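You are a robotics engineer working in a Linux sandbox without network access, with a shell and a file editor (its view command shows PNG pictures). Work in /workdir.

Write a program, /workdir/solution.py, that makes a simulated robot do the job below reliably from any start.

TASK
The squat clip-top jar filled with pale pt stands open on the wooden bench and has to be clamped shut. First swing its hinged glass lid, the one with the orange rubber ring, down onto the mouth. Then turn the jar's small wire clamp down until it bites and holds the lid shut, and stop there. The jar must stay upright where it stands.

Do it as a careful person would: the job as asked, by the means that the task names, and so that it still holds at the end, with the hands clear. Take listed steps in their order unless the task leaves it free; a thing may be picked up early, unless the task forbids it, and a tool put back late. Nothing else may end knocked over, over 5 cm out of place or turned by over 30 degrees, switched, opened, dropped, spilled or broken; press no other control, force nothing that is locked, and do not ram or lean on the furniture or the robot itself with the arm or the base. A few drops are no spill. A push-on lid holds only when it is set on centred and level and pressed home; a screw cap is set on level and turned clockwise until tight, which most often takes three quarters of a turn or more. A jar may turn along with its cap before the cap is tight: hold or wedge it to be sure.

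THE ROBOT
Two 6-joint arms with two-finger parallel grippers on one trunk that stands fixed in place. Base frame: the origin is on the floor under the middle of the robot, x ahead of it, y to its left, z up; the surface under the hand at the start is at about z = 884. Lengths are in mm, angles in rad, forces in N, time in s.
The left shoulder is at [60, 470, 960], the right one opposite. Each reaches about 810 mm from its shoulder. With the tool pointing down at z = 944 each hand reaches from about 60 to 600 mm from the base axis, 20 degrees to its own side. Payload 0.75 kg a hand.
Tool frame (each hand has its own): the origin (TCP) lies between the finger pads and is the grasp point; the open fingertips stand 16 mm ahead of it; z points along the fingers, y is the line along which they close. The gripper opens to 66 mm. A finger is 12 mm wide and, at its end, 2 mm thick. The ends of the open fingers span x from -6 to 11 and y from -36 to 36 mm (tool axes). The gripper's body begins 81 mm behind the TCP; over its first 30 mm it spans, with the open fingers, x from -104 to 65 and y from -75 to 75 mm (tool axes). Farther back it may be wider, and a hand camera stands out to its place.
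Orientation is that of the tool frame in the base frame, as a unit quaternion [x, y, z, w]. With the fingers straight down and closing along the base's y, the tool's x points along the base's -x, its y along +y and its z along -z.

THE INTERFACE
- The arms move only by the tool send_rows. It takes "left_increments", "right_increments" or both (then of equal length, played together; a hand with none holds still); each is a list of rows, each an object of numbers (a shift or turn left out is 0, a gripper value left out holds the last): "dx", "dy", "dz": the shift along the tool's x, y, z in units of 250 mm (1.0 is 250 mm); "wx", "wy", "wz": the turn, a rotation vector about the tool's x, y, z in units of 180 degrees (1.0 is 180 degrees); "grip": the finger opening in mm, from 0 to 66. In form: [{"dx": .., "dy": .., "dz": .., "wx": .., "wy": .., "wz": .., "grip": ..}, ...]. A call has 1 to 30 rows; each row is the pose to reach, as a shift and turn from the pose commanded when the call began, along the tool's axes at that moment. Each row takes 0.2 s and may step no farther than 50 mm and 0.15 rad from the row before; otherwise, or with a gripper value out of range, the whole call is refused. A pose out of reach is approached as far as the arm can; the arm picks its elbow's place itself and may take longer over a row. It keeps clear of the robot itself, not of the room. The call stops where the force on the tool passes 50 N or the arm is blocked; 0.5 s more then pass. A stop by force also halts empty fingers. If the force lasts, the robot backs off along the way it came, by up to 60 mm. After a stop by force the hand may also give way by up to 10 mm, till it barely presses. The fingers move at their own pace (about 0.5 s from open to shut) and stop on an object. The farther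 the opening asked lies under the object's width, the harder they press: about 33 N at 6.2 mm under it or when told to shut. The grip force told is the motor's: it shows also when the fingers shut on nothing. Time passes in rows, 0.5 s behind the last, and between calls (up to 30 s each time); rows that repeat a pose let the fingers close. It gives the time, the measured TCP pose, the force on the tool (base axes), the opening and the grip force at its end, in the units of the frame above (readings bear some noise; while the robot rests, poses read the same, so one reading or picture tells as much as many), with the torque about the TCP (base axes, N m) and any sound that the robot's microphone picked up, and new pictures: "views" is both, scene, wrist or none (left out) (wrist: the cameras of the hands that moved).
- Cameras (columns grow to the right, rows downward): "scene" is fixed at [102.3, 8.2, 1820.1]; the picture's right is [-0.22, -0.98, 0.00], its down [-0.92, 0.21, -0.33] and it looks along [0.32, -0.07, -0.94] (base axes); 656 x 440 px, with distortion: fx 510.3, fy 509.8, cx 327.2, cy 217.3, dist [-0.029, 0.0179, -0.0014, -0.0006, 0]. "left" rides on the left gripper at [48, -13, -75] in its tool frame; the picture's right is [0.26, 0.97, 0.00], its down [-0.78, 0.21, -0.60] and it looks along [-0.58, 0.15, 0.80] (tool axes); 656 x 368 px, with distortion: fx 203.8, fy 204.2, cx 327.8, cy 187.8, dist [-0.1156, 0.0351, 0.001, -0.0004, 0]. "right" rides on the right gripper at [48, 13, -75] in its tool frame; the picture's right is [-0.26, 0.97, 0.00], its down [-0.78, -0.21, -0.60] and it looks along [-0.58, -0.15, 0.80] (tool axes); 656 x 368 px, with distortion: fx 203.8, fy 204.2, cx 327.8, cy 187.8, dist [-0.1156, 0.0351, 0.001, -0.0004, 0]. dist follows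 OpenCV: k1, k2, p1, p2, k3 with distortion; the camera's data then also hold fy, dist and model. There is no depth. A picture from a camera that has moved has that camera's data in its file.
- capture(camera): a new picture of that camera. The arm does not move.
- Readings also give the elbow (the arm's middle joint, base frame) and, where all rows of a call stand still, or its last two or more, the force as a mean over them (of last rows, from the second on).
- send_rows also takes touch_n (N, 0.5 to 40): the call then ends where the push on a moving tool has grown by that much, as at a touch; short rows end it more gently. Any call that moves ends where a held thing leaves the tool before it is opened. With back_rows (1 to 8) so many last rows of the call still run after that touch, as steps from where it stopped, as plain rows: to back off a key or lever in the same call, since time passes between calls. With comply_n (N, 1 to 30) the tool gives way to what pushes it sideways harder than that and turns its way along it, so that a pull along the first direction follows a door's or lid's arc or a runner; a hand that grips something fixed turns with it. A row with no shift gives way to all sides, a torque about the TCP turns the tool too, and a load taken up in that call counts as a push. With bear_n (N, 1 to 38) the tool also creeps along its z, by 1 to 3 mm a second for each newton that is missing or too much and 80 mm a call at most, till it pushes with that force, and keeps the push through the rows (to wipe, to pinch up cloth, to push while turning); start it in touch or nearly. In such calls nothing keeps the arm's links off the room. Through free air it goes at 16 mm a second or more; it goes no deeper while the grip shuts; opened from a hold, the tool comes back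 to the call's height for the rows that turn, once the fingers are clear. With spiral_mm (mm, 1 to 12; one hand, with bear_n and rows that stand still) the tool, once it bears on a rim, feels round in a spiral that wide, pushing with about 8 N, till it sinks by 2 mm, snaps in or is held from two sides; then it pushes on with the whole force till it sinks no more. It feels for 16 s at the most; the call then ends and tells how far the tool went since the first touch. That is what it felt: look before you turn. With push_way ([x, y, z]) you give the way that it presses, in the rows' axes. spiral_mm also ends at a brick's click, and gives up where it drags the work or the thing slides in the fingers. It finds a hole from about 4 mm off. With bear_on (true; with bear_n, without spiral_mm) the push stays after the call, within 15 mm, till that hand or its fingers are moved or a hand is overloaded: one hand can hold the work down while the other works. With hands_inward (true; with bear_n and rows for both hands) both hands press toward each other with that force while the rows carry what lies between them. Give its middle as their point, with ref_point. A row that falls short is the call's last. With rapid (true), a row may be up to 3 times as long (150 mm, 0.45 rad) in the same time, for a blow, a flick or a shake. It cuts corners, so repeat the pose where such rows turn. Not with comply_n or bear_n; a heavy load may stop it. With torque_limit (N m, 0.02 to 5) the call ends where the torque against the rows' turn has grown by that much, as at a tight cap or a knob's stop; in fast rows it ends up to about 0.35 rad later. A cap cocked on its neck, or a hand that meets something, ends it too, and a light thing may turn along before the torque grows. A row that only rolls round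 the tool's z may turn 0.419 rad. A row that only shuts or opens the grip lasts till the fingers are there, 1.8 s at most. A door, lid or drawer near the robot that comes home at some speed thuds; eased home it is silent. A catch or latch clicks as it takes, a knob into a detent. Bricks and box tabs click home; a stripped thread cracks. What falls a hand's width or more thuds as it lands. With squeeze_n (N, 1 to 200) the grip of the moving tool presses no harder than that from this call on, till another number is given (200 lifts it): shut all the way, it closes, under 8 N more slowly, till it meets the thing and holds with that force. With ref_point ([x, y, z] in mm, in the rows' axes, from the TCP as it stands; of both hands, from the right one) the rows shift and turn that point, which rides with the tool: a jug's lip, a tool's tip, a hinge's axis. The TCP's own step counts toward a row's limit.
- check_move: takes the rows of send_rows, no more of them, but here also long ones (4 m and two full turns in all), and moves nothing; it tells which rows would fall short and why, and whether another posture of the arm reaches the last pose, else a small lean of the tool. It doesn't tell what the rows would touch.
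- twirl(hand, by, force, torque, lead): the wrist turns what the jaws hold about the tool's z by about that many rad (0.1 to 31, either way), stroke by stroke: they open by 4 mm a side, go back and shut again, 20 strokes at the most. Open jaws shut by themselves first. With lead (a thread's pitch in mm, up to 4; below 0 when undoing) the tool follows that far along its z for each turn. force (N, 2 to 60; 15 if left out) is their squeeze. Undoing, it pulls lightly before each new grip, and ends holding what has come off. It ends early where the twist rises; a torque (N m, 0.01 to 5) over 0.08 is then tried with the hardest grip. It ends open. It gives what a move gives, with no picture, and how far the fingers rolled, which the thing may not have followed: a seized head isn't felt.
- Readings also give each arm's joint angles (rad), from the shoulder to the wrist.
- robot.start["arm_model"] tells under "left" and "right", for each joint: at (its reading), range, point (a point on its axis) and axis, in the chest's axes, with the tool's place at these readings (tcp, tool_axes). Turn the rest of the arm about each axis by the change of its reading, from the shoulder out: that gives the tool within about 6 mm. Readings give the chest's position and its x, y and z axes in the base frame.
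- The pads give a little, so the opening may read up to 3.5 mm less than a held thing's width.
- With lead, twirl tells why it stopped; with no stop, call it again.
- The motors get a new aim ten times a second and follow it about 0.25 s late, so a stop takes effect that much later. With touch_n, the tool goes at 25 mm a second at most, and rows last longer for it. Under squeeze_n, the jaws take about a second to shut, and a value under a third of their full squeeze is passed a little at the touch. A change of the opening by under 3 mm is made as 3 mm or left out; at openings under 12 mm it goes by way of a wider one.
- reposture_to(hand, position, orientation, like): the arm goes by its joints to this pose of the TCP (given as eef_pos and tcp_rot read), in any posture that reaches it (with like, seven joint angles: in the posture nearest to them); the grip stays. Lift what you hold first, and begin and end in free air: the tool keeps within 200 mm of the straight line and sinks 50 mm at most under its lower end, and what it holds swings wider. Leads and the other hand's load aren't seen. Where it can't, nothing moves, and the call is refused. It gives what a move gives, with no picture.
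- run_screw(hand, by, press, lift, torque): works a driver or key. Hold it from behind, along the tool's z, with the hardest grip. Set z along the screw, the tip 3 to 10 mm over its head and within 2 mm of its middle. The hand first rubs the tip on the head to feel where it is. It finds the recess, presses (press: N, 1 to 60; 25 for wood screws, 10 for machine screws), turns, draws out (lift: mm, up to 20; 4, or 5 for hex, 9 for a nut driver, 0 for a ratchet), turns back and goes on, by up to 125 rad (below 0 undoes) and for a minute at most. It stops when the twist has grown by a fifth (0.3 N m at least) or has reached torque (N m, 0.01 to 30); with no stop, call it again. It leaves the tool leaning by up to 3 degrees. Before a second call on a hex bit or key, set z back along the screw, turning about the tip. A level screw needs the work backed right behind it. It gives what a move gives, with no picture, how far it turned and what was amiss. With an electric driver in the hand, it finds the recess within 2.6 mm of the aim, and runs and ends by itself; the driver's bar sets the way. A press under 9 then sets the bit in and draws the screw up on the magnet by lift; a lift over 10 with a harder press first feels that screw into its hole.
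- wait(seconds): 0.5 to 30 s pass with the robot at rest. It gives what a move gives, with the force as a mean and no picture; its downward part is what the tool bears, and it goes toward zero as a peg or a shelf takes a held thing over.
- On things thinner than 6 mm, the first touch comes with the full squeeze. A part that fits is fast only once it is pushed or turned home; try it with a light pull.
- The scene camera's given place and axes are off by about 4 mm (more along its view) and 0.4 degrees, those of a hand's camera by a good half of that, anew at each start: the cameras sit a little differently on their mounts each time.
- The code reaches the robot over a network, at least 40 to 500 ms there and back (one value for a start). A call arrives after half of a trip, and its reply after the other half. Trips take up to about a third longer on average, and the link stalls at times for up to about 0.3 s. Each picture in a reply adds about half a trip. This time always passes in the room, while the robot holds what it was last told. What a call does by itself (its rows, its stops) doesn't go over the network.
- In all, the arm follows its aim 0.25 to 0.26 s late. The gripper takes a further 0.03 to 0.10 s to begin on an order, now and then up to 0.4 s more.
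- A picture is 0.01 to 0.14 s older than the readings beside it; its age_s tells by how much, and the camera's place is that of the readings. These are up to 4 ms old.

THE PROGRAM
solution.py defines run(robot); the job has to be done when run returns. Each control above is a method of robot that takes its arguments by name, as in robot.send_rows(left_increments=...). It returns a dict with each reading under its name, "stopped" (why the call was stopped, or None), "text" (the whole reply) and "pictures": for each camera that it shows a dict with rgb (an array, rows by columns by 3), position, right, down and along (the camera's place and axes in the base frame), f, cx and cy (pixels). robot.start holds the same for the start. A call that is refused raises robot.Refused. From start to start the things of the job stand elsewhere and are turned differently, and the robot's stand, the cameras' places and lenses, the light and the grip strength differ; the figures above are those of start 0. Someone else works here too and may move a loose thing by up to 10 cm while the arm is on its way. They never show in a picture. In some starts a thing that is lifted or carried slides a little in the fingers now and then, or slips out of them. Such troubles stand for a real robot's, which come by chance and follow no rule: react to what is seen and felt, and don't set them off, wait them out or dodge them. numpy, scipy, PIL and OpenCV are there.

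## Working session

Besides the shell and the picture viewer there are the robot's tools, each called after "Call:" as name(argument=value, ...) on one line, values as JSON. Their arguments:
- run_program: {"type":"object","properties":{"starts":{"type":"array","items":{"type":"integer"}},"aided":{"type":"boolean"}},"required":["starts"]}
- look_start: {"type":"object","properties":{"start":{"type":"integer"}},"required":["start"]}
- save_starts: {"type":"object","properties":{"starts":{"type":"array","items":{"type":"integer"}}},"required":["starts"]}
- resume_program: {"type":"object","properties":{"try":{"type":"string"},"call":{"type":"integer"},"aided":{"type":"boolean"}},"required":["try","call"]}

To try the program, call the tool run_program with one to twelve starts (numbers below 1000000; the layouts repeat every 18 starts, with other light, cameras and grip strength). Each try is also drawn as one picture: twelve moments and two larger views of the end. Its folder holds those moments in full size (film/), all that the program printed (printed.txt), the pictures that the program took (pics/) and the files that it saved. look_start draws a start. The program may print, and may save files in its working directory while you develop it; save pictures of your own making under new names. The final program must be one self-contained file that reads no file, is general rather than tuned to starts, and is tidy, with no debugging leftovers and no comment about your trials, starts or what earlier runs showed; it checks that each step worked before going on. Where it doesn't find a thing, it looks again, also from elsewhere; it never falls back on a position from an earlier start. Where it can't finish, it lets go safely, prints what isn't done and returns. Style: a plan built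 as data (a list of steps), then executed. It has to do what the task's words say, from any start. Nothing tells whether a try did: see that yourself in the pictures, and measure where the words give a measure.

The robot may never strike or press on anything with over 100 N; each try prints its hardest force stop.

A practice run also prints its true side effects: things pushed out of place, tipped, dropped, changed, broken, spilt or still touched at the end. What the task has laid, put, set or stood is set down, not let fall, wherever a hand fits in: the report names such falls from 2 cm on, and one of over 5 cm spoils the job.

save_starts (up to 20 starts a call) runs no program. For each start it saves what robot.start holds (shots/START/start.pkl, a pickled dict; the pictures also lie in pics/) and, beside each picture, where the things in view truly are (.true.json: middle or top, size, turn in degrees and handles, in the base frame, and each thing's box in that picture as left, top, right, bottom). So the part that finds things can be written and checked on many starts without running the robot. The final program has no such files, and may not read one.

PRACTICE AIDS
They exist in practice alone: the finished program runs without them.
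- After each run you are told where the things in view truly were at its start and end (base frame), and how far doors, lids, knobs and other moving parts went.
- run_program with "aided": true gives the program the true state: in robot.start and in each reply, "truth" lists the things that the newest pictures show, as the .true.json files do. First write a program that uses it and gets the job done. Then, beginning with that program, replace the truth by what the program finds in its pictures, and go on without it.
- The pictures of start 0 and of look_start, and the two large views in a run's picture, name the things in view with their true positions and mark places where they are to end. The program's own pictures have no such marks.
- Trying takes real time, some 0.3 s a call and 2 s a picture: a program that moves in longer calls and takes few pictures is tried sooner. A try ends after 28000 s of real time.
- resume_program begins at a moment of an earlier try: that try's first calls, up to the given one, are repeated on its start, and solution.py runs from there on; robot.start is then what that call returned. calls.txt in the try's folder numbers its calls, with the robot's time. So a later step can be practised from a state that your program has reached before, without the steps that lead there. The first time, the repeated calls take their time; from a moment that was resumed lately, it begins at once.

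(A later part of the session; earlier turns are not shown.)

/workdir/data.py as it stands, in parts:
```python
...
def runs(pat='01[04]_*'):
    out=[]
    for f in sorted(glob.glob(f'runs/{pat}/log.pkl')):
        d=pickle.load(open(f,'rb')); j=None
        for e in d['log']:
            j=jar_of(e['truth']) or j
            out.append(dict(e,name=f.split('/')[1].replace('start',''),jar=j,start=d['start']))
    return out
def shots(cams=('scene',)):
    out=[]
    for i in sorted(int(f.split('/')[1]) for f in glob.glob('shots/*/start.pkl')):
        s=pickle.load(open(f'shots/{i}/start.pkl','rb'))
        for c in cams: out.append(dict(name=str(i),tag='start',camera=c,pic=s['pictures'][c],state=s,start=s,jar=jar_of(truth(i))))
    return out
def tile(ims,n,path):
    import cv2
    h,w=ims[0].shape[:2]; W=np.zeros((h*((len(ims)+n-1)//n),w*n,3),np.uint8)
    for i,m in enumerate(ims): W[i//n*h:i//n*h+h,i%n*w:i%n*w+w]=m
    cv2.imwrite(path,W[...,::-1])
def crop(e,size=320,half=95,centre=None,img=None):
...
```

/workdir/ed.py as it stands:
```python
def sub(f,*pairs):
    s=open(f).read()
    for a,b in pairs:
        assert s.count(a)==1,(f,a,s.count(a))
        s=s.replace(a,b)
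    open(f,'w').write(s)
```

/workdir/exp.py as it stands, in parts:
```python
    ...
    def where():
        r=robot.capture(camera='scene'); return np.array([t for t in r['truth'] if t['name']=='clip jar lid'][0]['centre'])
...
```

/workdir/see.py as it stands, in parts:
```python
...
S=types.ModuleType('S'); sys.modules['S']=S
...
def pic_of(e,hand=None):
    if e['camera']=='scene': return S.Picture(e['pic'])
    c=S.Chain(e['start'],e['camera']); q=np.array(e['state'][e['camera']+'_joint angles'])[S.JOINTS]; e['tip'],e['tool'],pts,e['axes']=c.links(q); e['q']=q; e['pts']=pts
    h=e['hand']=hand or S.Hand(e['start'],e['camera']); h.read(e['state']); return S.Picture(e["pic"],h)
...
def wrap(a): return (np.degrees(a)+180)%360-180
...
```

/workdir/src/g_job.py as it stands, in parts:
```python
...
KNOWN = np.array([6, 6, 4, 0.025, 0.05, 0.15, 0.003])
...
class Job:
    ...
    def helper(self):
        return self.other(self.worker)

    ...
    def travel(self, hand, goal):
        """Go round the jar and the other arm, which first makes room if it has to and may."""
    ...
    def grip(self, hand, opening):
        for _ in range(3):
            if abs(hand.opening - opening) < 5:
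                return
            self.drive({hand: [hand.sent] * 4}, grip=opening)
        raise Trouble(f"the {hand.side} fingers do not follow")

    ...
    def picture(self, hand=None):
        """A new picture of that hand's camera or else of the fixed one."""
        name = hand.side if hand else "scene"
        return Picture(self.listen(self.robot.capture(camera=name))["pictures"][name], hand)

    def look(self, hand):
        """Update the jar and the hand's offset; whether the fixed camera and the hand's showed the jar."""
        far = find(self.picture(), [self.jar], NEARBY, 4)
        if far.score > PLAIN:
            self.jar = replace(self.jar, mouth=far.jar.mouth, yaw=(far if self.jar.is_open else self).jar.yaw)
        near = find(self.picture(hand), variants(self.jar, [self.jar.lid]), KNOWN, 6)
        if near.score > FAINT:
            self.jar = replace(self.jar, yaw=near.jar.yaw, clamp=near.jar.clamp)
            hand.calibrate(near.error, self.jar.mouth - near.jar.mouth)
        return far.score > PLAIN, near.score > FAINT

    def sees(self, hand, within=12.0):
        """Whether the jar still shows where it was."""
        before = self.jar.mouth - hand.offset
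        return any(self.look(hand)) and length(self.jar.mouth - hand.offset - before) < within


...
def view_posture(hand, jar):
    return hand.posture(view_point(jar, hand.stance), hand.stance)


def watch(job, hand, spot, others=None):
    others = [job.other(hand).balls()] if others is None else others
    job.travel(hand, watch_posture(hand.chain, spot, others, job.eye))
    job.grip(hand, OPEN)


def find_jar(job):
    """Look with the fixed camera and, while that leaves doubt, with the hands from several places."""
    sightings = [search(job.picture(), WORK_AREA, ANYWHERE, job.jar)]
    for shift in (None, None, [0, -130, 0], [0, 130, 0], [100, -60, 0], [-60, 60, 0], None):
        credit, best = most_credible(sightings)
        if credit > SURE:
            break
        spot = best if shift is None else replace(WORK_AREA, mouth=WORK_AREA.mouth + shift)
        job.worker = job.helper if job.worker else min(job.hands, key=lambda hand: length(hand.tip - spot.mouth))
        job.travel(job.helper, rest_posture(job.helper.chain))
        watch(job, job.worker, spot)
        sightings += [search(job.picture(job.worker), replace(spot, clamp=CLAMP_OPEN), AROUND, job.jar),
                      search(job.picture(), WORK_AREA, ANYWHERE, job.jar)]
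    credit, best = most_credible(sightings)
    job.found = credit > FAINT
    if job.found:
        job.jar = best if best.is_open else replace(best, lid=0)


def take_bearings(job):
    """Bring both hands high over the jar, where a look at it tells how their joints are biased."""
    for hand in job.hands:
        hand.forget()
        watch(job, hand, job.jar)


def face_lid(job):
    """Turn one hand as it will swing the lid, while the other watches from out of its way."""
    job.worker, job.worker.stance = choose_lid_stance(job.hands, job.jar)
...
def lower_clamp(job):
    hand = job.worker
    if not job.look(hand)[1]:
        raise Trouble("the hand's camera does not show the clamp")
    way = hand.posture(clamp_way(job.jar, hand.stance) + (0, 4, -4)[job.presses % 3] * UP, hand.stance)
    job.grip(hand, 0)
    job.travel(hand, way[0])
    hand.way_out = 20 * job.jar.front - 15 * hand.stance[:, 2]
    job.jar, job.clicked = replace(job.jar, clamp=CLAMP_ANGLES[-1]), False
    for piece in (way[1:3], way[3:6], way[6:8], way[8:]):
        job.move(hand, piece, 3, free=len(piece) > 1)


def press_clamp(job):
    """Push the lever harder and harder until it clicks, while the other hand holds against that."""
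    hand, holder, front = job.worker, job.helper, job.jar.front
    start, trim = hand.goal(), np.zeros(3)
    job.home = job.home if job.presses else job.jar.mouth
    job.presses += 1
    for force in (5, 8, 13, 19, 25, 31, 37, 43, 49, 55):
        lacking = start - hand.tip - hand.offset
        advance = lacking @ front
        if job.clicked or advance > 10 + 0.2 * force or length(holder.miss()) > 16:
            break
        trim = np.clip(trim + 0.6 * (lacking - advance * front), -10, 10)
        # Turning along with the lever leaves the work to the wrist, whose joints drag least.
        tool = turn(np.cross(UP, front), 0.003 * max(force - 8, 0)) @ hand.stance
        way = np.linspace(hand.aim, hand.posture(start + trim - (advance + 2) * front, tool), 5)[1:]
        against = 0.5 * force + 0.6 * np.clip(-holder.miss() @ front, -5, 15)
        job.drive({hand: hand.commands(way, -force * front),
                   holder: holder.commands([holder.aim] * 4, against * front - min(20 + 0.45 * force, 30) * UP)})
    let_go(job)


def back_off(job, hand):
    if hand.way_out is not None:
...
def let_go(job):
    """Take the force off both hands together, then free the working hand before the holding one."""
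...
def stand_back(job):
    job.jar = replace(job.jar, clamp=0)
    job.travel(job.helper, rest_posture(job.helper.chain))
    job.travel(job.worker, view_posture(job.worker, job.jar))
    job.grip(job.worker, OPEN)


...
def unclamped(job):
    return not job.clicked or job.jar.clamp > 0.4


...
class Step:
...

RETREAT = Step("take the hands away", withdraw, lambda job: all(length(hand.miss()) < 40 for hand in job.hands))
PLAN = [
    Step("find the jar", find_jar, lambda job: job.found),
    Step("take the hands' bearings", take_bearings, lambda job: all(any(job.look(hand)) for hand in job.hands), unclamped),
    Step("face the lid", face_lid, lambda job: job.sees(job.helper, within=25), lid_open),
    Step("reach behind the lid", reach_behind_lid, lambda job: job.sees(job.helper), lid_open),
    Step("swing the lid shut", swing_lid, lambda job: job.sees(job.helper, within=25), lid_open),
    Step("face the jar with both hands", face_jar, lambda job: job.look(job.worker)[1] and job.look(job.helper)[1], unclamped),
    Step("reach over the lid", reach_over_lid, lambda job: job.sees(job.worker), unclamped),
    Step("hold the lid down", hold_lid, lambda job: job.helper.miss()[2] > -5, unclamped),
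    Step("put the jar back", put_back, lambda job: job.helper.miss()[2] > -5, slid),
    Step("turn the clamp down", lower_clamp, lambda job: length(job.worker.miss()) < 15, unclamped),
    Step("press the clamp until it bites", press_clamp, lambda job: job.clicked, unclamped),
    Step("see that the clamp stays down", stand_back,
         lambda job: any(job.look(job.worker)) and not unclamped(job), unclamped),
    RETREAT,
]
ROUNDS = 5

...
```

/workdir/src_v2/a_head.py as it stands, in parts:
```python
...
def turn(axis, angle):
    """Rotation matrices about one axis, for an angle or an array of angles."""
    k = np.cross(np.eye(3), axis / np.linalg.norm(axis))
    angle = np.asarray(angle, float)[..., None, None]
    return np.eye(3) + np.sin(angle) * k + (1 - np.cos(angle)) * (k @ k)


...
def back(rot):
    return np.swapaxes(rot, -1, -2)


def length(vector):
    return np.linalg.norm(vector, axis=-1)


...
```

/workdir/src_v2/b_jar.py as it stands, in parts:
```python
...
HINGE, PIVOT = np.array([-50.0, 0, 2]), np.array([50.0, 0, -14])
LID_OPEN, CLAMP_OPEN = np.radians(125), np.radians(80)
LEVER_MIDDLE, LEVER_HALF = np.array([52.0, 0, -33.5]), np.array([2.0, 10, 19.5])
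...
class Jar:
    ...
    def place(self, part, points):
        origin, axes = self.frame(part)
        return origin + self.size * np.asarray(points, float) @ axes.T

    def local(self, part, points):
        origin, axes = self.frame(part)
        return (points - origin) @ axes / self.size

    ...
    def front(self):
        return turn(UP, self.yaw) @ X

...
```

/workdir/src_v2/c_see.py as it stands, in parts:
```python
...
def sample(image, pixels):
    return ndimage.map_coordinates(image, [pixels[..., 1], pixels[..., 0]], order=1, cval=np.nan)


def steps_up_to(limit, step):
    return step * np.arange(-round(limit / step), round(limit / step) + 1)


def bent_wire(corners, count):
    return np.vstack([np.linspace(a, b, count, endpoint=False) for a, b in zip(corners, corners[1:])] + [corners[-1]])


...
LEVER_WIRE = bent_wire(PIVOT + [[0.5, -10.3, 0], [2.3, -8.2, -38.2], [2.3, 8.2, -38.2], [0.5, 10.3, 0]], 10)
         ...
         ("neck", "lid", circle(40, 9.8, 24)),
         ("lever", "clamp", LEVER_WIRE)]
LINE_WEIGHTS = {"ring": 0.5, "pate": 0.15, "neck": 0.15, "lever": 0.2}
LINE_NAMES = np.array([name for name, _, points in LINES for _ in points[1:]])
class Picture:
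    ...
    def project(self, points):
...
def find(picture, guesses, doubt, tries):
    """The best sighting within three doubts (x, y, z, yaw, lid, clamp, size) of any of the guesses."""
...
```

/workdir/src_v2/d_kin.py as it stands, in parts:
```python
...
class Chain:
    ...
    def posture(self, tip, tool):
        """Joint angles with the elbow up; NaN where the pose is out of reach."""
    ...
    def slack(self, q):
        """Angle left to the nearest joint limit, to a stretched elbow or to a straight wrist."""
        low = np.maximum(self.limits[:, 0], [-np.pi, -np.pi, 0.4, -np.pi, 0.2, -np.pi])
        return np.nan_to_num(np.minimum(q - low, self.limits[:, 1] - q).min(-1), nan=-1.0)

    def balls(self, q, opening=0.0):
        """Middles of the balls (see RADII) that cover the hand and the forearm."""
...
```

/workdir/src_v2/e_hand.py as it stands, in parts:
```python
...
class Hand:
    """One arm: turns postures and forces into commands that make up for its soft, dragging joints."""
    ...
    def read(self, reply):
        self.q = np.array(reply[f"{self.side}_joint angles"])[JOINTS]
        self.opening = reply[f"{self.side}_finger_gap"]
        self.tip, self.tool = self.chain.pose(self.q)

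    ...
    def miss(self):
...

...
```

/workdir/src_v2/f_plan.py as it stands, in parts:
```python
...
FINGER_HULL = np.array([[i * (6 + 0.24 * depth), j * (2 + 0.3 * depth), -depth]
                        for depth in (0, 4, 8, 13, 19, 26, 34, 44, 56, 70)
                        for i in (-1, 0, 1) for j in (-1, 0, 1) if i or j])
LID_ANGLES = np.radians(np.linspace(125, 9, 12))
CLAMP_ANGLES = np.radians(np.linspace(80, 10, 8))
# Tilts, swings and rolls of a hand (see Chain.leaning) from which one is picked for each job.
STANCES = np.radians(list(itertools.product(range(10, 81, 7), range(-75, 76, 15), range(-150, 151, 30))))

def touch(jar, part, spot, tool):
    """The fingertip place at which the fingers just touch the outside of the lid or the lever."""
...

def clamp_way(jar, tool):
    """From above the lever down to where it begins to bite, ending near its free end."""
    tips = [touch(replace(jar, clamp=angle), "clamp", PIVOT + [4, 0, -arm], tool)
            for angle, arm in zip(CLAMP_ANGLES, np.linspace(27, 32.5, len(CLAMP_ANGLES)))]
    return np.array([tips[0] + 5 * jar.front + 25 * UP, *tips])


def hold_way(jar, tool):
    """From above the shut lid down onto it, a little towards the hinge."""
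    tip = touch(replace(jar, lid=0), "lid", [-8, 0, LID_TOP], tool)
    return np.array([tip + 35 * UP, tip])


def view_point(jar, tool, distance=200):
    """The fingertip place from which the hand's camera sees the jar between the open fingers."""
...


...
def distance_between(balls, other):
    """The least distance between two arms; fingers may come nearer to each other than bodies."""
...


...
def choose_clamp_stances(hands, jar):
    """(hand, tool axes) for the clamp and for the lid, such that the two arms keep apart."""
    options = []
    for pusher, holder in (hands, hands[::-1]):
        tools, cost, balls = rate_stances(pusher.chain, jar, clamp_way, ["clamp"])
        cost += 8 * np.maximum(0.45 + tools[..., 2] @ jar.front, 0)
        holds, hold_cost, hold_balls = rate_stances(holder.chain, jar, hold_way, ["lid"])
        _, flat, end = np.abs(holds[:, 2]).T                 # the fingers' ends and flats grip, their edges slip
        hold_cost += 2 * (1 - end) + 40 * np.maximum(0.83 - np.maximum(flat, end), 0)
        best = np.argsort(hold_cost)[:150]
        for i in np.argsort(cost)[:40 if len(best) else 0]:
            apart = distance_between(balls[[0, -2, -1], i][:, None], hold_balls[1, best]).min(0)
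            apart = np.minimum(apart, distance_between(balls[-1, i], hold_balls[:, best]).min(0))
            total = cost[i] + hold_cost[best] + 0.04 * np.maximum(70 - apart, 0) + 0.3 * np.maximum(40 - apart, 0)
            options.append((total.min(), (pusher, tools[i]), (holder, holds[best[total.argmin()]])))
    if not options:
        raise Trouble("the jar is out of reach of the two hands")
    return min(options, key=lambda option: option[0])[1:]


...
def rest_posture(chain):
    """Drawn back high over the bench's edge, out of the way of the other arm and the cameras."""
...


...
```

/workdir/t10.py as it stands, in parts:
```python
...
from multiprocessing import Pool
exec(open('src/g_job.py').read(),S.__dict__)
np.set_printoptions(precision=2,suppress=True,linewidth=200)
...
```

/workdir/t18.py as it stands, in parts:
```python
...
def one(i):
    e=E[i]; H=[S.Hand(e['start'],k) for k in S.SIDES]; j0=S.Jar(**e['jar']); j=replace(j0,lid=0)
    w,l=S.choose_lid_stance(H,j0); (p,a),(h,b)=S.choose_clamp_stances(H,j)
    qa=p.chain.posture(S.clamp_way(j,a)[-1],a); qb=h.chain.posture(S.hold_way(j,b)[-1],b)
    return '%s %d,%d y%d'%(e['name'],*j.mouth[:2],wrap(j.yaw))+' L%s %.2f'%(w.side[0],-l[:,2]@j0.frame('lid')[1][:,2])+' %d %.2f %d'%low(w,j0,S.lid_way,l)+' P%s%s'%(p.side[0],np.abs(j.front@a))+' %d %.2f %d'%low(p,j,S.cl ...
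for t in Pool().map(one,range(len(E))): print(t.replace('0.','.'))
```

```bash
cd /workdir && export OMP_NUM_THREADS=1 OPENBLAS_NUM_THREADS=1 && python3 - <<'E'
from ed import sub
sub('src/f_plan.py',
("""                        for depth in (0, 4, 8, 13, 19, 26, 34, 44, 56, 70)
                        for i in (-1, 0, 1) for j in (-1, 0, 1) if i or j])""",
"""                        for depth in (*range(0, 45, 4), 52, 60, 70)
                        for i, j in itertools.product((-1, -0.5, 0, 0.5, 1), repeat=2) if 1 in (abs(i), abs(j))])"""),
("""def hold_way(jar, tool):""",
'''def pivot_room(jar, tool):
    """How far fingers that press the lever home keep from its upper half, where they would only shove the jar."""
    shut, spot = replace(jar, clamp=0), PIVOT + [4, 0, -LEVER_ARMS[-1]]
    hull = shut.local("clamp", touch(shut, "clamp", spot, tool)[..., None, :] + FINGER_HULL @ back(tool))
    aside = np.maximum(np.abs(hull[..., 1]) - LEVER_HALF[1], LEVER_MIDDLE[2] + 3 - hull[..., 2])
    return (hull[..., 0] - spot[0] + 0.5 * np.maximum(aside, 0)).min(-1)


def hold_way(jar, tool):'''),
("""            for angle, arm in zip(CLAMP_ANGLES, np.linspace(27, 32.5, len(CLAMP_ANGLES)))]""",
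"""            for angle, arm in zip(CLAMP_ANGLES, LEVER_ARMS)]"""),
("""CLAMP_ANGLES = np.radians(np.linspace(80, 10, 8))""","""CLAMP_ANGLES, LEVER_ARMS = np.radians(np.linspace(80, 10, 8)), np.linspace(27, 32.5, 8)"""),
("""        cost += 8 * np.maximum(0.45 + tools[..., 2] @ jar.front, 0)""",
"""        cost += W1 * np.maximum(0.45 + tools[..., 2] @ jar.front, 0) + W2 * np.maximum(W3 - pivot_room(jar, tools), 0) ** 2"""))
E
cat > t23.py <<'E'
from see import *
from dataclasses import replace
from multiprocessing import Pool
np.set_printoptions(precision=2,suppress=True,linewidth=200,formatter={'float':lambda x:'%.2f'%x})
E=shots()
HULL=np.array([[i*(6+.24*d),j*(2+.3*d),-d] for d in range(0,71,2) for i in np.linspace(-1,1,9) for j in np.linspace(-1,1,9) if max(abs(i),abs(j))==1])
def marg(T,dy=0,dz=0):
    j=S.Jar(np.zeros(3),0.,0.,0.04); tip=S.touch(j,'clamp',S.PIVOT+[4,0,-32.5],T); p=j.local('clamp',tip+HULL@T.T)+[0,dy,dz]
    over=(abs(p[:,1])<10)&(p[:,2]>-53)&(p[:,2]<0); k=np.argmin(np.where(over,p[:,0],99))
    return -14-p[k,2]
def low(h,j,way,t):
    b=h.chain.balls(h.chain.posture(np.vstack([way(j,t),S.view_point(j,t)]),t)); z=b[...,2]-S.RADII-j.bench
    return z[S.length((b-j.mouth)[...,:2])>120].min(), h.chain.slack(h.chain.posture(way(j,t),t)).min(), (b[...,0]+S.RADII).max()
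def one(i):
    e=E[i]; H=[S.Hand(e['start'],k) for k in S.SIDES]; j0=S.Jar(**e['jar']); j=replace(j0,lid=0); t='%s %d,%d y%d'%(e['name'],*j.mouth[:2],wrap(j.yaw))
    for S.W1,S.W2,S.W3 in eval(sys.argv[1]):
        (p,a),(h,b)=S.choose_clamp_stances(H,j)
        qa=p.chain.posture(S.clamp_way(j,a)[-1],a); qb=h.chain.posture(S.hold_way(j,b)[-1],b); T=S.turn(S.UP,-j.yaw)@a
        t+=' | P%s%s t%d r%.1f a%d/%d'%(p.side[0],j.front@a,np.degrees(np.arccos(-a[2,2])),S.pivot_room(j,a),marg(T),min(marg(T,3,2),marg(T,-3,2)))+' %d %.2f %d'%low(p,j,S.clamp_way,a)+' ap%d'%S.distance_between(p.chain.balls(qa),h.chain.balls(qb))
    return t
for t in Pool().map(one,eval(sys.argv[2])): print(t.replace('0.','.'))
E
time python3 t23.py '[(8,0,0),(4,0.25,4.5)]' 'range(18)'
```

```text
0 416,-78 y126 | Pl[-.14 .86 -.49] t31 r3.2 a33/31 82 .57 468 ap65 | Pl[-.14 .86 -.49] t31 r3.2 a33/31 82 .57 468 ap65
1 506,-40 y-24 | Pr[.99 .11 -.09] t38 r.7 a2/-5 65 .33 635 ap70 | Pr[.91 -.40 -.09] t38 r1.0 a23/18 70 .33 628 ap54
2 434,-44 y14 | Pl[.91 -.42 .07] t38 r-7.3 a13/5 71 .32 562 ap40 | Pl[.91 .40 -.10] t45 r1.9 a25/21 57 .32 574 ap40
3 450,-10 y97 | Pl[-.66 .57 -.49] t31 r2.7 a33/31 82 .55 505 ap77 | Pl[-.85 .16 -.49] t31 r3.8 a32/30 81 .55 497 ap68
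4 440,-5 y42 | Pl[.86 -.19 -.47] t38 r3.2 a32/30 70 .46 576 ap78 | Pl[.86 -.19 -.47] t38 r3.2 a32/30 70 .46 576 ap78
5 408,-210 y150 | Pl[-.80 -.30 -.52] t38 r3.7 a32/30 70 .19 391 ap55 | Pl[-.80 -.30 -.52] t38 r3.7 a32/30 70 .19 391 ap55
6 497,-35 y138 | Pl[.80 .31 -.51] t31 r3.6 a32/30 80 .55 520 ap41 | Pl[.88 .06 -.47] t31 r3.9 a32/30 80 .60 538 ap67
7 451,17 y-35 | Pr[-.14 -.95 -.28] t38 r1.5 a32/27 68 .48 597 ap58 | Pr[.91 .08 -.41] t38 r2.7 a32/30 70 .15 594 ap70
8 564,86 y28 | Pl[.99 -.08 -.06] t38 r.5 a2/-7 65 .07 682 ap68 | Pl[.90 .43 -.07] t45 r1.3 a25/21 57 .36 671 ap58
9 378,96 y21 | Pl[.71 .56 -.43] t31 r1.7 a32/30 80 .56 559 ap64 | Pl[.90 .13 -.43] t31 r4.0 a33/31 80 .57 559 ap58
10 406,15 y-37 | Pr[.88 .16 -.45] t38 r3.1 a32/30 70 .54 551 ap73 | Pr[.88 .16 -.45] t38 r3.1 a32/30 70 .54 551 ap73
11 427,-4 y145 | Pl[-.14 .86 -.49] t31 r3.2 a33/31 82 .44 416 ap65 | Pl[-.14 .86 -.49] t31 r3.2 a33/31 82 .44 416 ap65
12 409,-159 y4 | Pr[.96 -.18 -.19] t31 r1.0 a23/18 82 .30 582 ap60 | Pr[-.21 -.95 -.23] t38 r1.7 a32/26 68 .54 600 ap57
13 486,-34 y-92 | Pr[.44 -.77 -.46] t31 r2.0 a32/30 80 .53 557 ap82 | Pr[.83 .25 -.50] t31 r3.7 a32/30 80 .68 546 ap68
14 444,85 y-155 | Pr[.78 -.33 -.53] t38 r3.9 a32/30 70 .38 467 ap45 | Pr[.78 -.33 -.53] t38 r3.9 a32/30 70 .38 467 ap45
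15 442,3 y165 | Pl[.86 .30 -.42] t31 r2.0 a33/31 82 .42 470 ap45 | Pl[.87 .09 -.48] t31 r3.9 a32/30 80 .50 443 ap48
16 416,-57 y42 | Pl[.83 -.25 -.49] t38 r3.5 a32/30 70 .29 558 ap73 | Pl[.83 -.25 -.49] t38 r3.5 a32/30 70 .29 558 ap73
17 536,26 y67 | Pl[.88 -.26 -.40] t31 r1.8 a33/31 82 .38 615 ap81 | Pl[.89 .22 -.40] t31 r3.2 a33/31 80 .37 630 ap54
real	0m43.246s
user	1m15.667s
sys	0m8.066s
```

```bash
cd /workdir && export OMP_NUM_THREADS=1 OPENBLAS_NUM_THREADS=1 && python3 - <<'E'
import re
s=open('src/f_plan.py').read()
a=s.index('def clamp_way'); b=s.index('def hold_way')
s=s[:a]+'''def lost_leverage(jar, tool):
    """How much nearer to the pivot than their tips the fingers' widening flanks bear on the shut lever."""
    shut, spot = replace(jar, clamp=0), PIVOT + [4, 0, -LEVER_ARMS[-1]]
    hull = shut.local("clamp", touch(shut, "clamp", spot, tool)[..., None, :] + FINGER_HULL @ back(tool)) - spot
    bearing = (hull[..., 0] < 1.2) & (np.abs(hull[..., 1]) < LEVER_HALF[1] + 2)
    return np.where(bearing, hull[..., 2] - 5, 0).max(-1)


def clamp_way(jar, tool):
    """From above the lever down to where it begins to bite, bearing on it near its free end."""
    tips = [touch(replace(jar, clamp=angle), "clamp", PIVOT + [4, 0, -arm], tool)
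            for angle, arm in zip(CLAMP_ANGLES, LEVER_ARMS)]
    deeper = np.multiply.outer(np.minimum(0.6 * lost_leverage(jar, tool), 6), UP)
    return np.array([tips[0] + 5 * jar.front + 25 * UP, *tips[:-2], tips[-2] - deeper / 2, tips[-1] - deeper])


'''+s[b:]
s=s.replace("W2 * np.maximum(W3 - pivot_room(jar, tools), 0) ** 2","W2 * lost_leverage(jar, tools)")
open('src/f_plan.py','w').write(s)
s=open('t23.py').read()
s=s.replace("tip=S.touch(j,'clamp',S.PIVOT+[4,0,-32.5],T)","tip=S.clamp_way(j,T)[-1]").replace('pivot_room','lost_leverage')
open('t23.py','w').write(s)
E
time python3 t23.py '[(8,0.1,0),(6,0.25,0)]' '[1,2,7,8,12,15,17,19,20,25,26,30]'
```

```text
1 506,-40 y-24 | Pr[.91 -.40 -.09] t38 r17.8 a27/22 64 .33 628 ap51 | Pr[-.80 -.59 -.09] t38 r8.5 a23/15 65 .33 681 ap51
2 434,-44 y14 | Pl[-.40 .91 -.10] t45 r2.9 a31/26 54 .31 592 ap51 | Pl[-.40 .91 -.10] t45 r2.9 a31/26 54 .31 592 ap51
7 451,17 y-35 | Pr[.91 .08 -.41] t38 r.0 a30/28 70 .15 594 ap70 | Pr[.91 .08 -.41] t38 r.0 a30/28 70 .15 594 ap70
8 564,86 y28 | Pl[.90 .43 -.06] t38 r17.8 a27/22 72 .07 677 ap44 | Pl[-.43 .90 -.07] t45 r2.9 a31/26 54 .35 700 ap50
12 409,-159 y4 | Pr[.65 .72 -.23] t38 r5.1 a25/19 67 .51 592 ap58 | Pr[.65 .72 -.23] t38 r5.1 a25/19 67 .51 592 ap58
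15 442,3 y165 | Pl[.86 .30 -.42] t31 r2.4 a32/30 81 .42 470 ap45 | Pl[.87 .09 -.48] t31 r.0 a30/28 80 .50 443 ap48
17 536,26 y67 | Pl[.88 -.26 -.40] t31 r2.4 a32/30 81 .38 615 ap81 | Pl[.88 -.26 -.40] t31 r2.4 a32/30 81 .38 615 ap81
19 506,-40 y-24 | Pr[.91 -.40 -.09] t38 r17.8 a27/22 64 .33 628 ap51 | Pr[-.80 -.59 -.09] t38 r8.5 a23/15 65 .33 681 ap51
20 434,-44 y14 | Pl[-.40 .91 -.10] t45 r2.9 a31/26 54 .31 592 ap51 | Pl[-.40 .91 -.10] t45 r2.9 a31/26 54 .31 592 ap51
25 451,17 y-35 | Pr[.91 .08 -.41] t38 r.0 a30/28 70 .15 594 ap70 | Pr[.91 .08 -.41] t38 r.0 a30/28 70 .15 594 ap70
26 563,85 y28 | Pl[.90 .43 -.06] t38 r17.8 a27/22 72 .08 677 ap44 | Pl[-.43 .90 -.07] t45 r2.9 a31/26 54 .35 700 ap50
30 409,-159 y4 | Pr[.64 .74 -.19] t31 r9.5 a25/17 76 .46 585 ap48 | Pr[.65 .72 -.23] t38 r5.1 a25/19 67 .51 592 ap58
real	0m28.341s
user	0m47.753s
sys	0m5.569s
```

```bash
cd /workdir && export OMP_NUM_THREADS=1 OPENBLAS_NUM_THREADS=1 && python3 - <<'E'
from ed import sub
sub('src/f_plan.py',("range(-150, 151, 30)","range(-165, 166, 15)"),
("(hull[..., 0] < 1.2) & (np.abs(hull[..., 1]) < LEVER_HALF[1] + 2)","(hull[..., 0] < 1.2) & (np.abs(hull[..., 1]) < LEVER_HALF[1] + 4)"))
E
time python3 t23.py '[(8,0.12,0),(6,0.25,0)]' '[1,2,7,8,12,15,17,36,37,30]'
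```

```text
1 506,-40 y-24 | Pr[.78 -.62 -.09] t38 r17.2 a23/17 66 .33 635 ap47 | Pr[-.62 -.78 -.09] t38 r6.4 a27/22 72 .32 671 ap45
2 434,-44 y14 | Pl[-.63 .77 -.10] t45 r2.0 a27/22 62 .31 610 ap51 | Pl[-.63 .77 -.10] t45 r2.0 a27/22 62 .31 610 ap51
7 451,17 y-35 | Pr[-.38 -.88 -.28] t38 r3.1 a29/24 70 .48 614 ap56 | Pr[-.38 -.88 -.28] t38 r3.1 a29/24 70 .48 614 ap56
8 564,86 y28 | Pl[-.65 .75 -.07] t45 r2.0 a25/20 62 .35 713 ap52 | Pl[-.65 .75 -.07] t45 r2.0 a25/20 62 .35 713 ap52
12 409,-159 y4 | Pr[.86 -.45 -.23] t38 r13.9 a25/20 66 .48 592 ap60 | Pr[-.45 -.86 -.23] t38 r12.2 a33/26 66 .54 601 ap54
15 442,3 y165 | Pl[-.82 -.31 -.48] t31 r.0 a30/28 87 .50 401 ap43 | Pl[-.82 -.31 -.48] t31 r.0 a30/28 87 .50 401 ap43
17 536,26 y67 | Pl[.92 -.02 -.40] t31 r.0 a30/28 83 .38 624 ap71 | Pl[.92 -.02 -.40] t31 r.0 a30/28 83 .38 624 ap71
50001 442,3 y165 | Pl[-.82 -.31 -.48] t31 r.0 a30/28 87 .50 402 ap43 | Pl[-.82 -.31 -.48] t31 r.0 a30/28 87 .50 402 ap43
777777 442,3 y165 | Pl[-.82 -.31 -.48] t31 r.0 a30/28 87 .50 401 ap43 | Pl[-.82 -.31 -.48] t31 r.0 a30/28 87 .50 401 ap43
30 409,-159 y4 | Pr[.87 -.44 -.23] t38 r13.9 a25/20 66 .48 592 ap60 | Pr[-.44 -.87 -.23] t38 r12.2 a33/26 66 .54 601 ap54
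real	0m32.245s
user	0m50.575s
sys	0m1.554s
```

```bash
cd /workdir && export OMP_NUM_THREADS=1 OPENBLAS_NUM_THREADS=1 && python3 - <<'E'
s=open('src/f_plan.py').read()
a=s.index('def lost_leverage'); b=s.index('def hold_way')
s=s[:a]+'''def lost_leverage(jar, tool, error):
    """How much nearer to the pivot than aimed the fingers' flanks may bear on the lever, if that far aside."""
    biting, spot = replace(jar, clamp=0.04), PIVOT + [4, 0, -LEVER_ARMS[-1]]
    hull = biting.local("clamp", touch(biting, "clamp", spot, tool)[..., None, :] + FINGER_HULL @ back(tool)) - spot
    gap = np.where(np.abs(hull[..., 1]) < LEVER_HALF[1] + 1 + error, hull[..., 0], np.inf)
    return np.where(gap <= gap.min(-1, keepdims=True) + error / 3, hull[..., 2] - 1, 0).max(-1)


def clamp_way(jar, tool):
    """From above the lever down to where it begins to bite, bearing on it near its free end."""
    tips = [touch(replace(jar, clamp=angle), "clamp", PIVOT + [4, 0, -arm], tool)
            for angle, arm in zip(CLAMP_ANGLES, LEVER_ARMS)]
    deeper = np.multiply.outer(np.minimum(lost_leverage(jar, tool, 0), 8), UP)
    return np.array([tips[0] + 5 * jar.front + 25 * UP, *tips[:-2], tips[-2] - deeper / 2, tips[-1] - deeper])


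'''+s[b:]
s=s.replace("W2 * lost_leverage(jar, tools)","W2 * np.maximum(lost_leverage(jar, tools, 3) - W3, 0)")
open('src/f_plan.py','w').write(s)
s=open('t23.py').read()
s=s.replace('lost_leverage(j,a)','lost_leverage(j,a,3)')
open('t23.py','w').write(s)
E
time python3 t23.py '[(8,0.12,4),(8,0.25,4)]' '[1,2,7,8,12,15,17,0]'
```

```text
1 506,-40 y-24 | Pr[.91 -.40 -.09] t38 r11.1 a29/24 62 .33 628 ap49 | Pr[.91 -.40 -.09] t38 r11.1 a29/24 62 .33 628 ap49
2 434,-44 y14 | Pl[-.40 .91 -.10] t45 r4.2 a31/26 54 .31 592 ap51 | Pl[-.40 .91 -.10] t45 r4.2 a31/26 54 .31 592 ap51
7 451,17 y-35 | Pr[.95 -.14 -.28] t38 r8.1 a32/30 70 .48 575 ap55 | Pr[.91 .08 -.41] t38 r3.1 a30/28 70 .15 594 ap70
8 564,86 y28 | Pl[.90 .43 -.06] t38 r11.1 a29/24 70 .07 677 ap46 | Pl[.90 .43 -.06] t38 r11.1 a29/24 70 .07 677 ap46
12 409,-159 y4 | Pr[-.45 -.86 -.23] t38 r7.4 a31/24 68 .54 601 ap55 | Pr[-.45 -.86 -.23] t38 r7.4 a31/24 68 .54 601 ap55
15 442,3 y165 | Pl[-.82 -.31 -.48] t31 r3.0 a30/28 87 .50 401 ap43 | Pl[-.82 -.31 -.48] t31 r3.0 a30/28 87 .50 401 ap43
17 536,26 y67 | Pl[.92 -.02 -.40] t31 r3.0 a30/28 83 .38 624 ap71 | Pl[.92 -.02 -.40] t31 r3.0 a30/28 83 .38 624 ap71
0 416,-78 y126 | Pl[-.57 .64 -.51] t31 r2.9 a31/29 87 .52 423 ap50 | Pl[-.57 .64 -.51] t31 r2.9 a31/29 87 .52 423 ap50
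real	0m23.371s
user	0m39.978s
sys	0m1.500s
```

```bash
cd /workdir && export OMP_NUM_THREADS=1 && python3 - <<'E'
from ed import sub
sub('src/f_plan.py',("range(-165, 166, 15)","range(-150, 151, 30)"),
("        cost += W1 * np.maximum(0.45 + tools[..., 2] @ jar.front, 0) + W2 * np.maximum(lost_leverage(jar, tools, 3) - W3, 0)",
"""        cost += 8 * np.maximum(0.45 + tools[..., 2] @ jar.front, 0)
        cost += 0.25 * np.maximum(lost_leverage(jar, tools, 3) - 4, 0)"""))
E
cat > t22.py <<'E'
from see import *
from dataclasses import replace
E=runs('030_start3[69]')+runs('030_start4[06]')
pick=[e for e in E if e['camera']!='scene' and e['tag']=='stand_back'][:3]+[e for e in E if e['camera']!='scene' and e['tag']=='face_jar'][4:8]+[e for e in E if e['camera']!='scene' and e['tag']=='reach_behind_lid'][4:5]
ims=[]
for e in pick:
    im,M=crop(e,380,80); ims.append(im)
tile(ims,4,'v.png')
E
python3 t22.py
```

```text
(no output)
```

View /workdir/v.png

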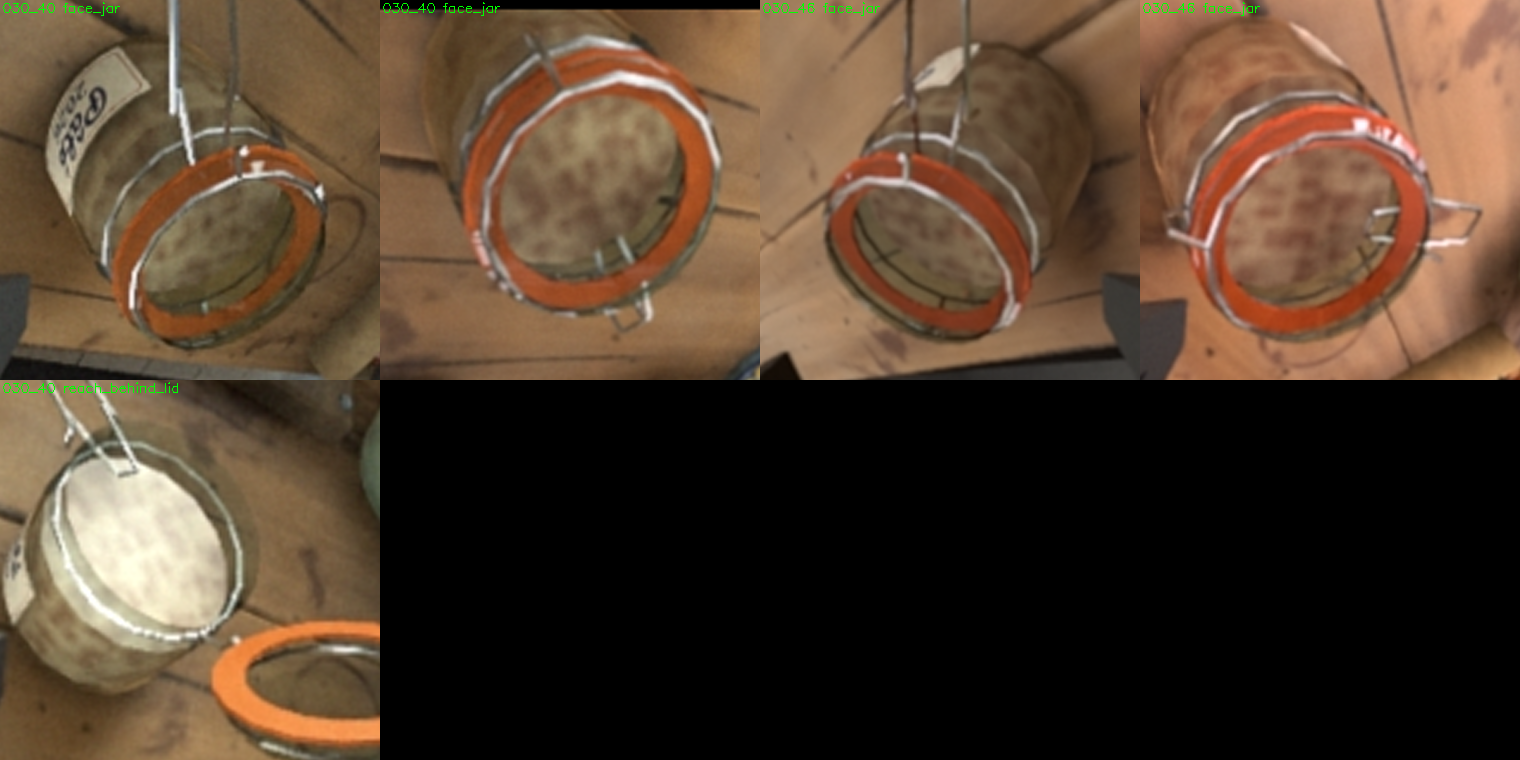

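```bash
cd /workdir && export OMP_NUM_THREADS=1 OPENBLAS_NUM_THREADS=1 && cat > t24.py <<'E'
from see import *
from scipy.spatial.transform import Rotation
from scipy.optimize import minimize
E=[e for e in runs('030_*')+runs('028_*') if e['camera']!='scene' and e['tag']=='face_jar']
D=np.array([.5,.5,.5,.002,.002,.002,.003]); F=[]
for e in E:
    p=pic_of(e); s=S.find(p,[S.Jar(**e['jar'])],D,4)
    if s.score>.5: F.append(s)
print(len(E),len(F))
def resp(part,a,b):
    t=0
    for s in F:
        p=s.picture; P=s.jar.place(part,np.linspace(a,b,9)); px=p.project((P-p.swivel-s.error[:3])@Rotation.from_rotvec(s.error[3:]).as_matrix()+p.swivel)
        d=px[-1]-px[0]; n=d[::-1]*[1,-1]/np.linalg.norm(d); w=1.2+p.scale
        sl=[S.sample(p.light,px)-S.sample(p.light,px+k*n) for k in(-w,w)]
        r=np.nan_to_num(np.maximum(np.min(sl,0),-.8*np.max(sl,0))/.12); t=t+np.clip(r,-1,1)
    return t/len(F)
for name,part,f,x0 in [('hook','lid',lambda x:([42,0,x[0]],[48,0,x[1]]),[9,7]),('hinge top','lid',lambda x:([-42,0,x[0]],[-49,0,x[1]]),[8,3]),('hinge low','body',lambda x:([x[0],0,0],[x[1],0,-11]),[-49,-43]),('V','clamp',lambda x:([x[0],x[1],-11],[x[2],x[3],6]),[50,9.5,48,5])]:
    r=minimize(lambda x:-resp(part,*f(x)).mean(),x0,method='Nelder-Mead',options=dict(initial_simplex=np.vstack([x0,x0+2*np.eye(len(x0))]),xatol=.1,fatol=.002))
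    a,b=map(np.array,f(r.x)); print(name,a.round(1),b.round(1),round(-r.fun,2),resp(part,a-(b-a)/2,b+(b-a)/2).round(2))
E
time python3 t24.py
```

```text
56 56
hook [42.   0.   8.6] [48.   0.   9.3] 0.29 [-0.08 -0.09  0.13  0.3   0.36  0.43  0.14 -0.01 -0.06]
hinge top [-42.    0.    8.2] [-49.    0.    3.1] 0.4 [ 0.14  0.18  0.29  0.37  0.44  0.43  0.42  0.15 -0.15]
hinge low [-51.   0.   0.] [-43.1   0.  -11. ] 0.09 [ 0.01 -0.09  0.21  0.06 -0.07  0.13  0.13 -0.02 -0.03]
V [ 50.3   7.9 -11. ] [50.3  4.9  6. ] 0.36 [ 0.4   0.09  0.36  0.38  0.47  0.29  0.23 -0.24 -0.11]
real	0m20.601s
user	0m19.668s
sys	0m0.731s
```

```bash
cd /workdir && export OMP_NUM_THREADS=1 OPENBLAS_NUM_THREADS=1 && cp -r src src_v3 && python3 - <<'E'
from ed import sub
sub('src/c_see.py',
("""         ("lever", "clamp", LEVER_WIRE)]
LINE_WEIGHTS = {"ring": 0.5, "pate": 0.15, "neck": 0.15, "lever": 0.2}""",
"""         ("lever", "clamp", LEVER_WIRE),
         ("fittings", "clamp", bent_wire(PIVOT + [[0.3, -8.4, 0], [0.3, -4.6, 22]], 4)),
         ("fittings", "clamp", bent_wire(PIVOT + [[0.3, 8.4, 0], [0.3, 4.6, 22]], 4)),
         ("fittings", "lid", bent_wire(np.array([[50, 0, 9.3], [41, 0, 8.6]]), 5)),
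         ("fittings", "lid", bent_wire(np.array([HINGE, [-41, 0, 9]]), 6))]
LINE_WEIGHTS = {"ring": 0.5, "pate": 0.13, "neck": 0.13, "lever": 0.18, "fittings": 0.1}"""))
E
cat > t25.py <<'E'
from see import *
from dataclasses import replace
from multiprocessing import Pool
E=[e for p in('030_*','028_*','029_*','026_*') for e in runs(p) if e['camera']!='scene' and e['tag'] in('face_jar','take_bearings') and e['jar']['lid']<.1 and e['jar']['clamp']<.4]
def one(e):
    j=S.Jar(**e['jar']); out=[]
    for dy in (0,.25,-.25):
        D=S.KNOWN.copy(); D[3]=float(sys.argv[1]); D[5]=.05
        s=S.find(pic_of(e),[replace(j,yaw=j.yaw+dy,clamp=.1)],D,int(sys.argv[2])); out.append((wrap(s.jar.yaw-j.yaw),s.score))
    return out
R=np.array(Pool().map(one,E))
for tag in('take_bearings','face_jar'):
    m=np.array([e['tag']==tag for e in E]); print(tag,m.sum(),'within 5:',(abs(R[m,:,0])<5).mean(0).round(2),'median',np.median(abs(R[m,:,0]),0).round(1))
print([(e['name'][2:]+e['camera'][0]+e['tag'][0],*r[:,0].round().astype(int).tolist()) for e,r in zip(E,R) if abs(r[:,0]).max()>5])
E
time python3 t25.py .025 6;  python3 t25.py .15 10
```

```text
multiprocessing.pool.RemoteTraceback: 
"""
Traceback (most recent call last):
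  File "/workdir/t25.py", line 8, in one
    D=S.KNOWN.copy(); D[3]=float(sys.argv[1]); D[5]=.05
      ^^^^^^^
AttributeError: module 'S' has no attribute 'KNOWN'
"""

The above exception was the direct cause of the following exception:

Traceback (most recent call last):
  File "/workdir/t25.py", line 11, in <module>
    R=np.array(Pool().map(one,E))
               ~~~~~~~~~~^^^^^^^
AttributeError: module 'S' has no attribute 'KNOWN'

real	0m0.922s
user	0m0.501s
sys	0m0.376s
multiprocessing.pool.RemoteTraceback: 
"""
Traceback (most recent call last):
  File "/workdir/t25.py", line 8, in one
    D=S.KNOWN.copy(); D[3]=float(sys.argv[1]); D[5]=.05
      ^^^^^^^
AttributeError: module 'S' has no attribute 'KNOWN'
"""

The above exception was the direct cause of the following exception:

Traceback (most recent call last):
  File "/workdir/t25.py", line 11, in <module>
    R=np.array(Pool().map(one,E))
               ~~~~~~~~~~^^^^^^^
AttributeError: module 'S' has no attribute 'KNOWN'
```

```bash
cd /workdir && export OMP_NUM_THREADS=1 OPENBLAS_NUM_THREADS=1 && sed -i 's/S.KNOWN.copy()/np.array([6,6,4,.025,.05,.15,.003])/' t25.py && (python3 t25.py .025 6 | head -2;  python3 t25.py .15 10) 2>&1 | tail -8
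```

```text
take_bearings 22 within 5: [1. 0. 0.] median [ 0.1 14.3 14.7]
face_jar 22 within 5: [1. 0. 0.] median [ 0.3 14.3 13.5]
take_bearings 22 within 5: [0.95 0.86 0.91] median [0.6 1.8 1.2]
face_jar 22 within 5: [0.95 0.73 0.91] median [1.  2.1 2. ]
[('0_37rt', 4, 5, 3), ('0_37rf', 0, 24, -2), ('0_37rt', 0, 3, -7), ('0_37rf', 11, 13, -1), ('0_37rt', 5, 7, 3), ('0_37rf', -3, 29, -4), ('0_37lt', 0, 2, -36), ('9_25rt', 1, 26, -1), ('9_25lf', 2, 8, 0), ('6_19rf', -1, 25, -2), ('6_19rf', -3, 26, -5), ('6_19rf', 0, 3, -5)]
```

```bash
cd /workdir && export OMP_NUM_THREADS=1 OPENBLAS_NUM_THREADS=1 && cat > t25.py <<'E'
from see import *
from dataclasses import replace
from multiprocessing import Pool
import time
E=[e for p in('030_*','028_*','029_*','026_*') for e in runs(p) if e['camera']!='scene' and e['tag'] in('take_bearings',) and e['jar']['lid']<.1]
P=list(zip(E[::2],E[1::2]))
def one(pair):
    j=S.Jar(**pair[0]['jar']); out=[]
    for dy in (0,.3,-.3,2):
        D=np.array([6,6,4,.025,.05,.15,.003]); g=replace(j,yaw=j.yaw+dy,clamp=.1); t=time.time()
        seen=[S.find(pic_of(e),[g],D,6) for e in pair]
        c=[(g.yaw+by,cl) for by in S.steps_up_to(np.pi,.04) for cl in(.1,S.CLAMP_OPEN)]
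        v=np.array([sum(replace(s,jar=replace(s.jar,yaw=y,clamp=cl)).score for s in seen) for y,cl in c]); k=v.argmax(); er=wrap(np.array(c)[:,0]-j.yaw)
        out.append('%4.0f c%.0f m%.3f'%(er[k],c[k][1],v[abs(er)<6].max()-v[abs(er)>=8].max()))
    return pair[0]['name'],'%.0f'%np.degrees(j.clamp),*out,round(time.time()-t,1)
for r in Pool().map(one,P): print(*r)
E
python3 t25.py
```

```text
030_37 7    0 c0 m0.144   -1 c0 m0.052    1 c0 m0.111    0 c0 m0.116 3.9
030_37 7    0 c0 m0.047    1 c0 m0.049   -1 c0 m0.013    0 c0 m0.041 3.8
030_37 7    0 c0 m0.083    1 c0 m0.055    6 c0 m0.009    5 c0 m0.014 4.1
030_37 7    0 c0 m0.061   -1 c0 m0.072    1 c0 m0.078    2 c0 m0.052 3.9
029_25 7    0 c0 m0.111    1 c0 m0.091    1 c0 m0.089    2 c0 m0.038 3.6
029_25 7    0 c0 m0.044   -1 c0 m0.062    1 c0 m0.077  174 c0 m-0.010 3.7
029_25 7    0 c0 m0.102    1 c0 m0.112    1 c0 m0.068    5 c0 m0.015 3.6
029_25 7    0 c0 m0.074    1 c0 m0.025    1 c0 m0.013  174 c0 m-0.012 3.7
026_19 7    0 c0 m0.067   -1 c0 m0.032    1 c0 m0.041    0 c0 m0.025 3.7
026_19 7    0 c0 m0.116    8 c0 m-0.007    1 c0 m0.079    0 c0 m0.064 3.7
026_19 7    0 c0 m0.080    3 c0 m0.022    1 c0 m0.069    0 c0 m0.060 3.7
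```

```bash
cd /workdir && export OMP_NUM_THREADS=1 OPENBLAS_NUM_THREADS=1 && python3 - <<'E'
from ed import sub
s=open('src/c_see.py').read().rstrip('\n')+'''


def turned_to_fit(jar, sightings):
    """The jar with its lid down, turned so that its wires agree best with all these sightings."""
    def agreement(guess):
        return sum(replace(seen, jar=replace(seen.jar, yaw=guess.yaw, clamp=guess.clamp)).score for seen in sightings)

    return max((replace(jar, yaw=jar.yaw + by, clamp=clamp)
                for by in steps_up_to(1.2, 0.04) for clamp in (jar.clamp, CLAMP_LOOSE, CLAMP_OPEN)), key=agreement)


'''
open('src/c_see.py','w').write(s)
sub('src/b_jar.py',("LID_OPEN, CLAMP_OPEN = np.radians(125), np.radians(80)","LID_OPEN, CLAMP_OPEN, CLAMP_LOOSE = np.radians([125, 80, 7])"))
sub('src/g_job.py',
("job.jar = best if best.is_open else replace(best, lid=0)","job.jar = best if best.is_open else replace(job.jar or best, mouth=best.mouth, lid=0)"),
("clamp=near.jar.clamp)","clamp=max(near.jar.clamp, 0))"),
("""        watch(job, hand, job.jar)

""","""        watch(job, hand, job.jar)
    if not job.jar.is_open:
        job.jar = turned_to_fit(job.jar, [find(job.picture(hand), [job.jar], KNOWN, 6) for hand in job.hands])

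"""),
("replace(job.jar, clamp=CLAMP_ANGLES[-1])","replace(job.jar, clamp=CLAMP_LOOSE)"),
("""    job.jar = replace(job.jar, clamp=0)
    job.travel(job.helper, rest_posture(job.helper.chain))
    job.travel(job.worker, view_posture(job.worker, job.jar))
    job.grip(job.worker, OPEN)
""","""    let_go(job)
    job.travel(job.helper, rest_posture(job.helper.chain))
    watch(job, job.worker, job.jar)
"""))
s=open('src/g_job.py').read()
a=s.index('RETREAT = '); b=s.index('ROUNDS = ')
s=s[:a]+'''RETREAT = Step("take the hands away", withdraw, lambda job: all(length(hand.miss()) < 40 for hand in job.hands))
PLAN = [
    Step("find the jar", find_jar, lambda job: job.found),
    Step("take bearings", take_bearings, lambda job: all(any(job.look(hand)) for hand in job.hands), unclamped),
    Step("face the lid", face_lid, lambda job: job.sees(job.helper, within=25), lid_open),
    Step("reach behind the lid", reach_behind_lid, lambda job: job.sees(job.helper), lid_open),
    Step("swing the lid shut", swing_lid, lambda job: job.sees(job.helper, within=25), lid_open),
    Step("face the jar", face_jar, lambda job: job.look(job.worker)[1] and job.look(job.helper)[1], unclamped),
    Step("reach over the lid", reach_over_lid, lambda job: job.sees(job.worker), unclamped),
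    Step("hold the lid down", hold_lid, lambda job: job.helper.miss()[2] > -5, unclamped),
    Step("put the jar back", put_back, lambda job: job.helper.miss()[2] > -5, slid),
    Step("turn the clamp down", lower_clamp, lambda job: length(job.worker.miss()) < 15, unclamped),
    Step("press the clamp until it bites", press_clamp, lambda job: job.clicked, unclamped),
    Step("see that the jar stays shut", stand_back, lambda job: any(job.look(job.worker)) and not unclamped(job)),
    RETREAT,
]
'''+s[b:]
open('src/g_job.py','w').write(s)
E
cat src/[a-g]_*.py dbg.py > solution.py && timeout 500 python3 mock.py 1 8 | tail -8; python3 t10.py | tail -4 | cut -c1-400
```

```text
Done: the lid is shut and the clamp has clicked home.
1 46 134 4.5 ['l0.0', 'r-115.9', 'r-132.8', 'l-29.4', 'l0.0', 'l-22.0', 'l-18.2', 'r-31.8', 'l-2.9', 'r0.7', 'l0.0', 'r0.0', 'r-102.0']
Done: the lid is shut and the clamp has clicked home.
8 46 129 3.2 ['l-4.7', 'r-88.8', 'r-95.6', 'l-36.2', 'l-1.5', 'l-24.8', 'l-35.7', 'r-11.6', 'r-4.8', 'l-0.0', 'r0.0', 'l0.0', 'l-101.7']
34  d[-2  6  8] yaw -0 lid 125 cl 78 sz 0.992 sc 0.89 0.99
35  d[7 8 5] yaw 0 lid 125 cl 78 sz 1.005 sc 0.94 0.99
50001  d[ 0 -3  8] yaw -0 lid 125 cl 75 sz 0.995 sc 0.83 0.98
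777777  d[-3 -3  2] yaw -0 lid 125 cl 78 sz 0.986 sc 0.79 0.99
```

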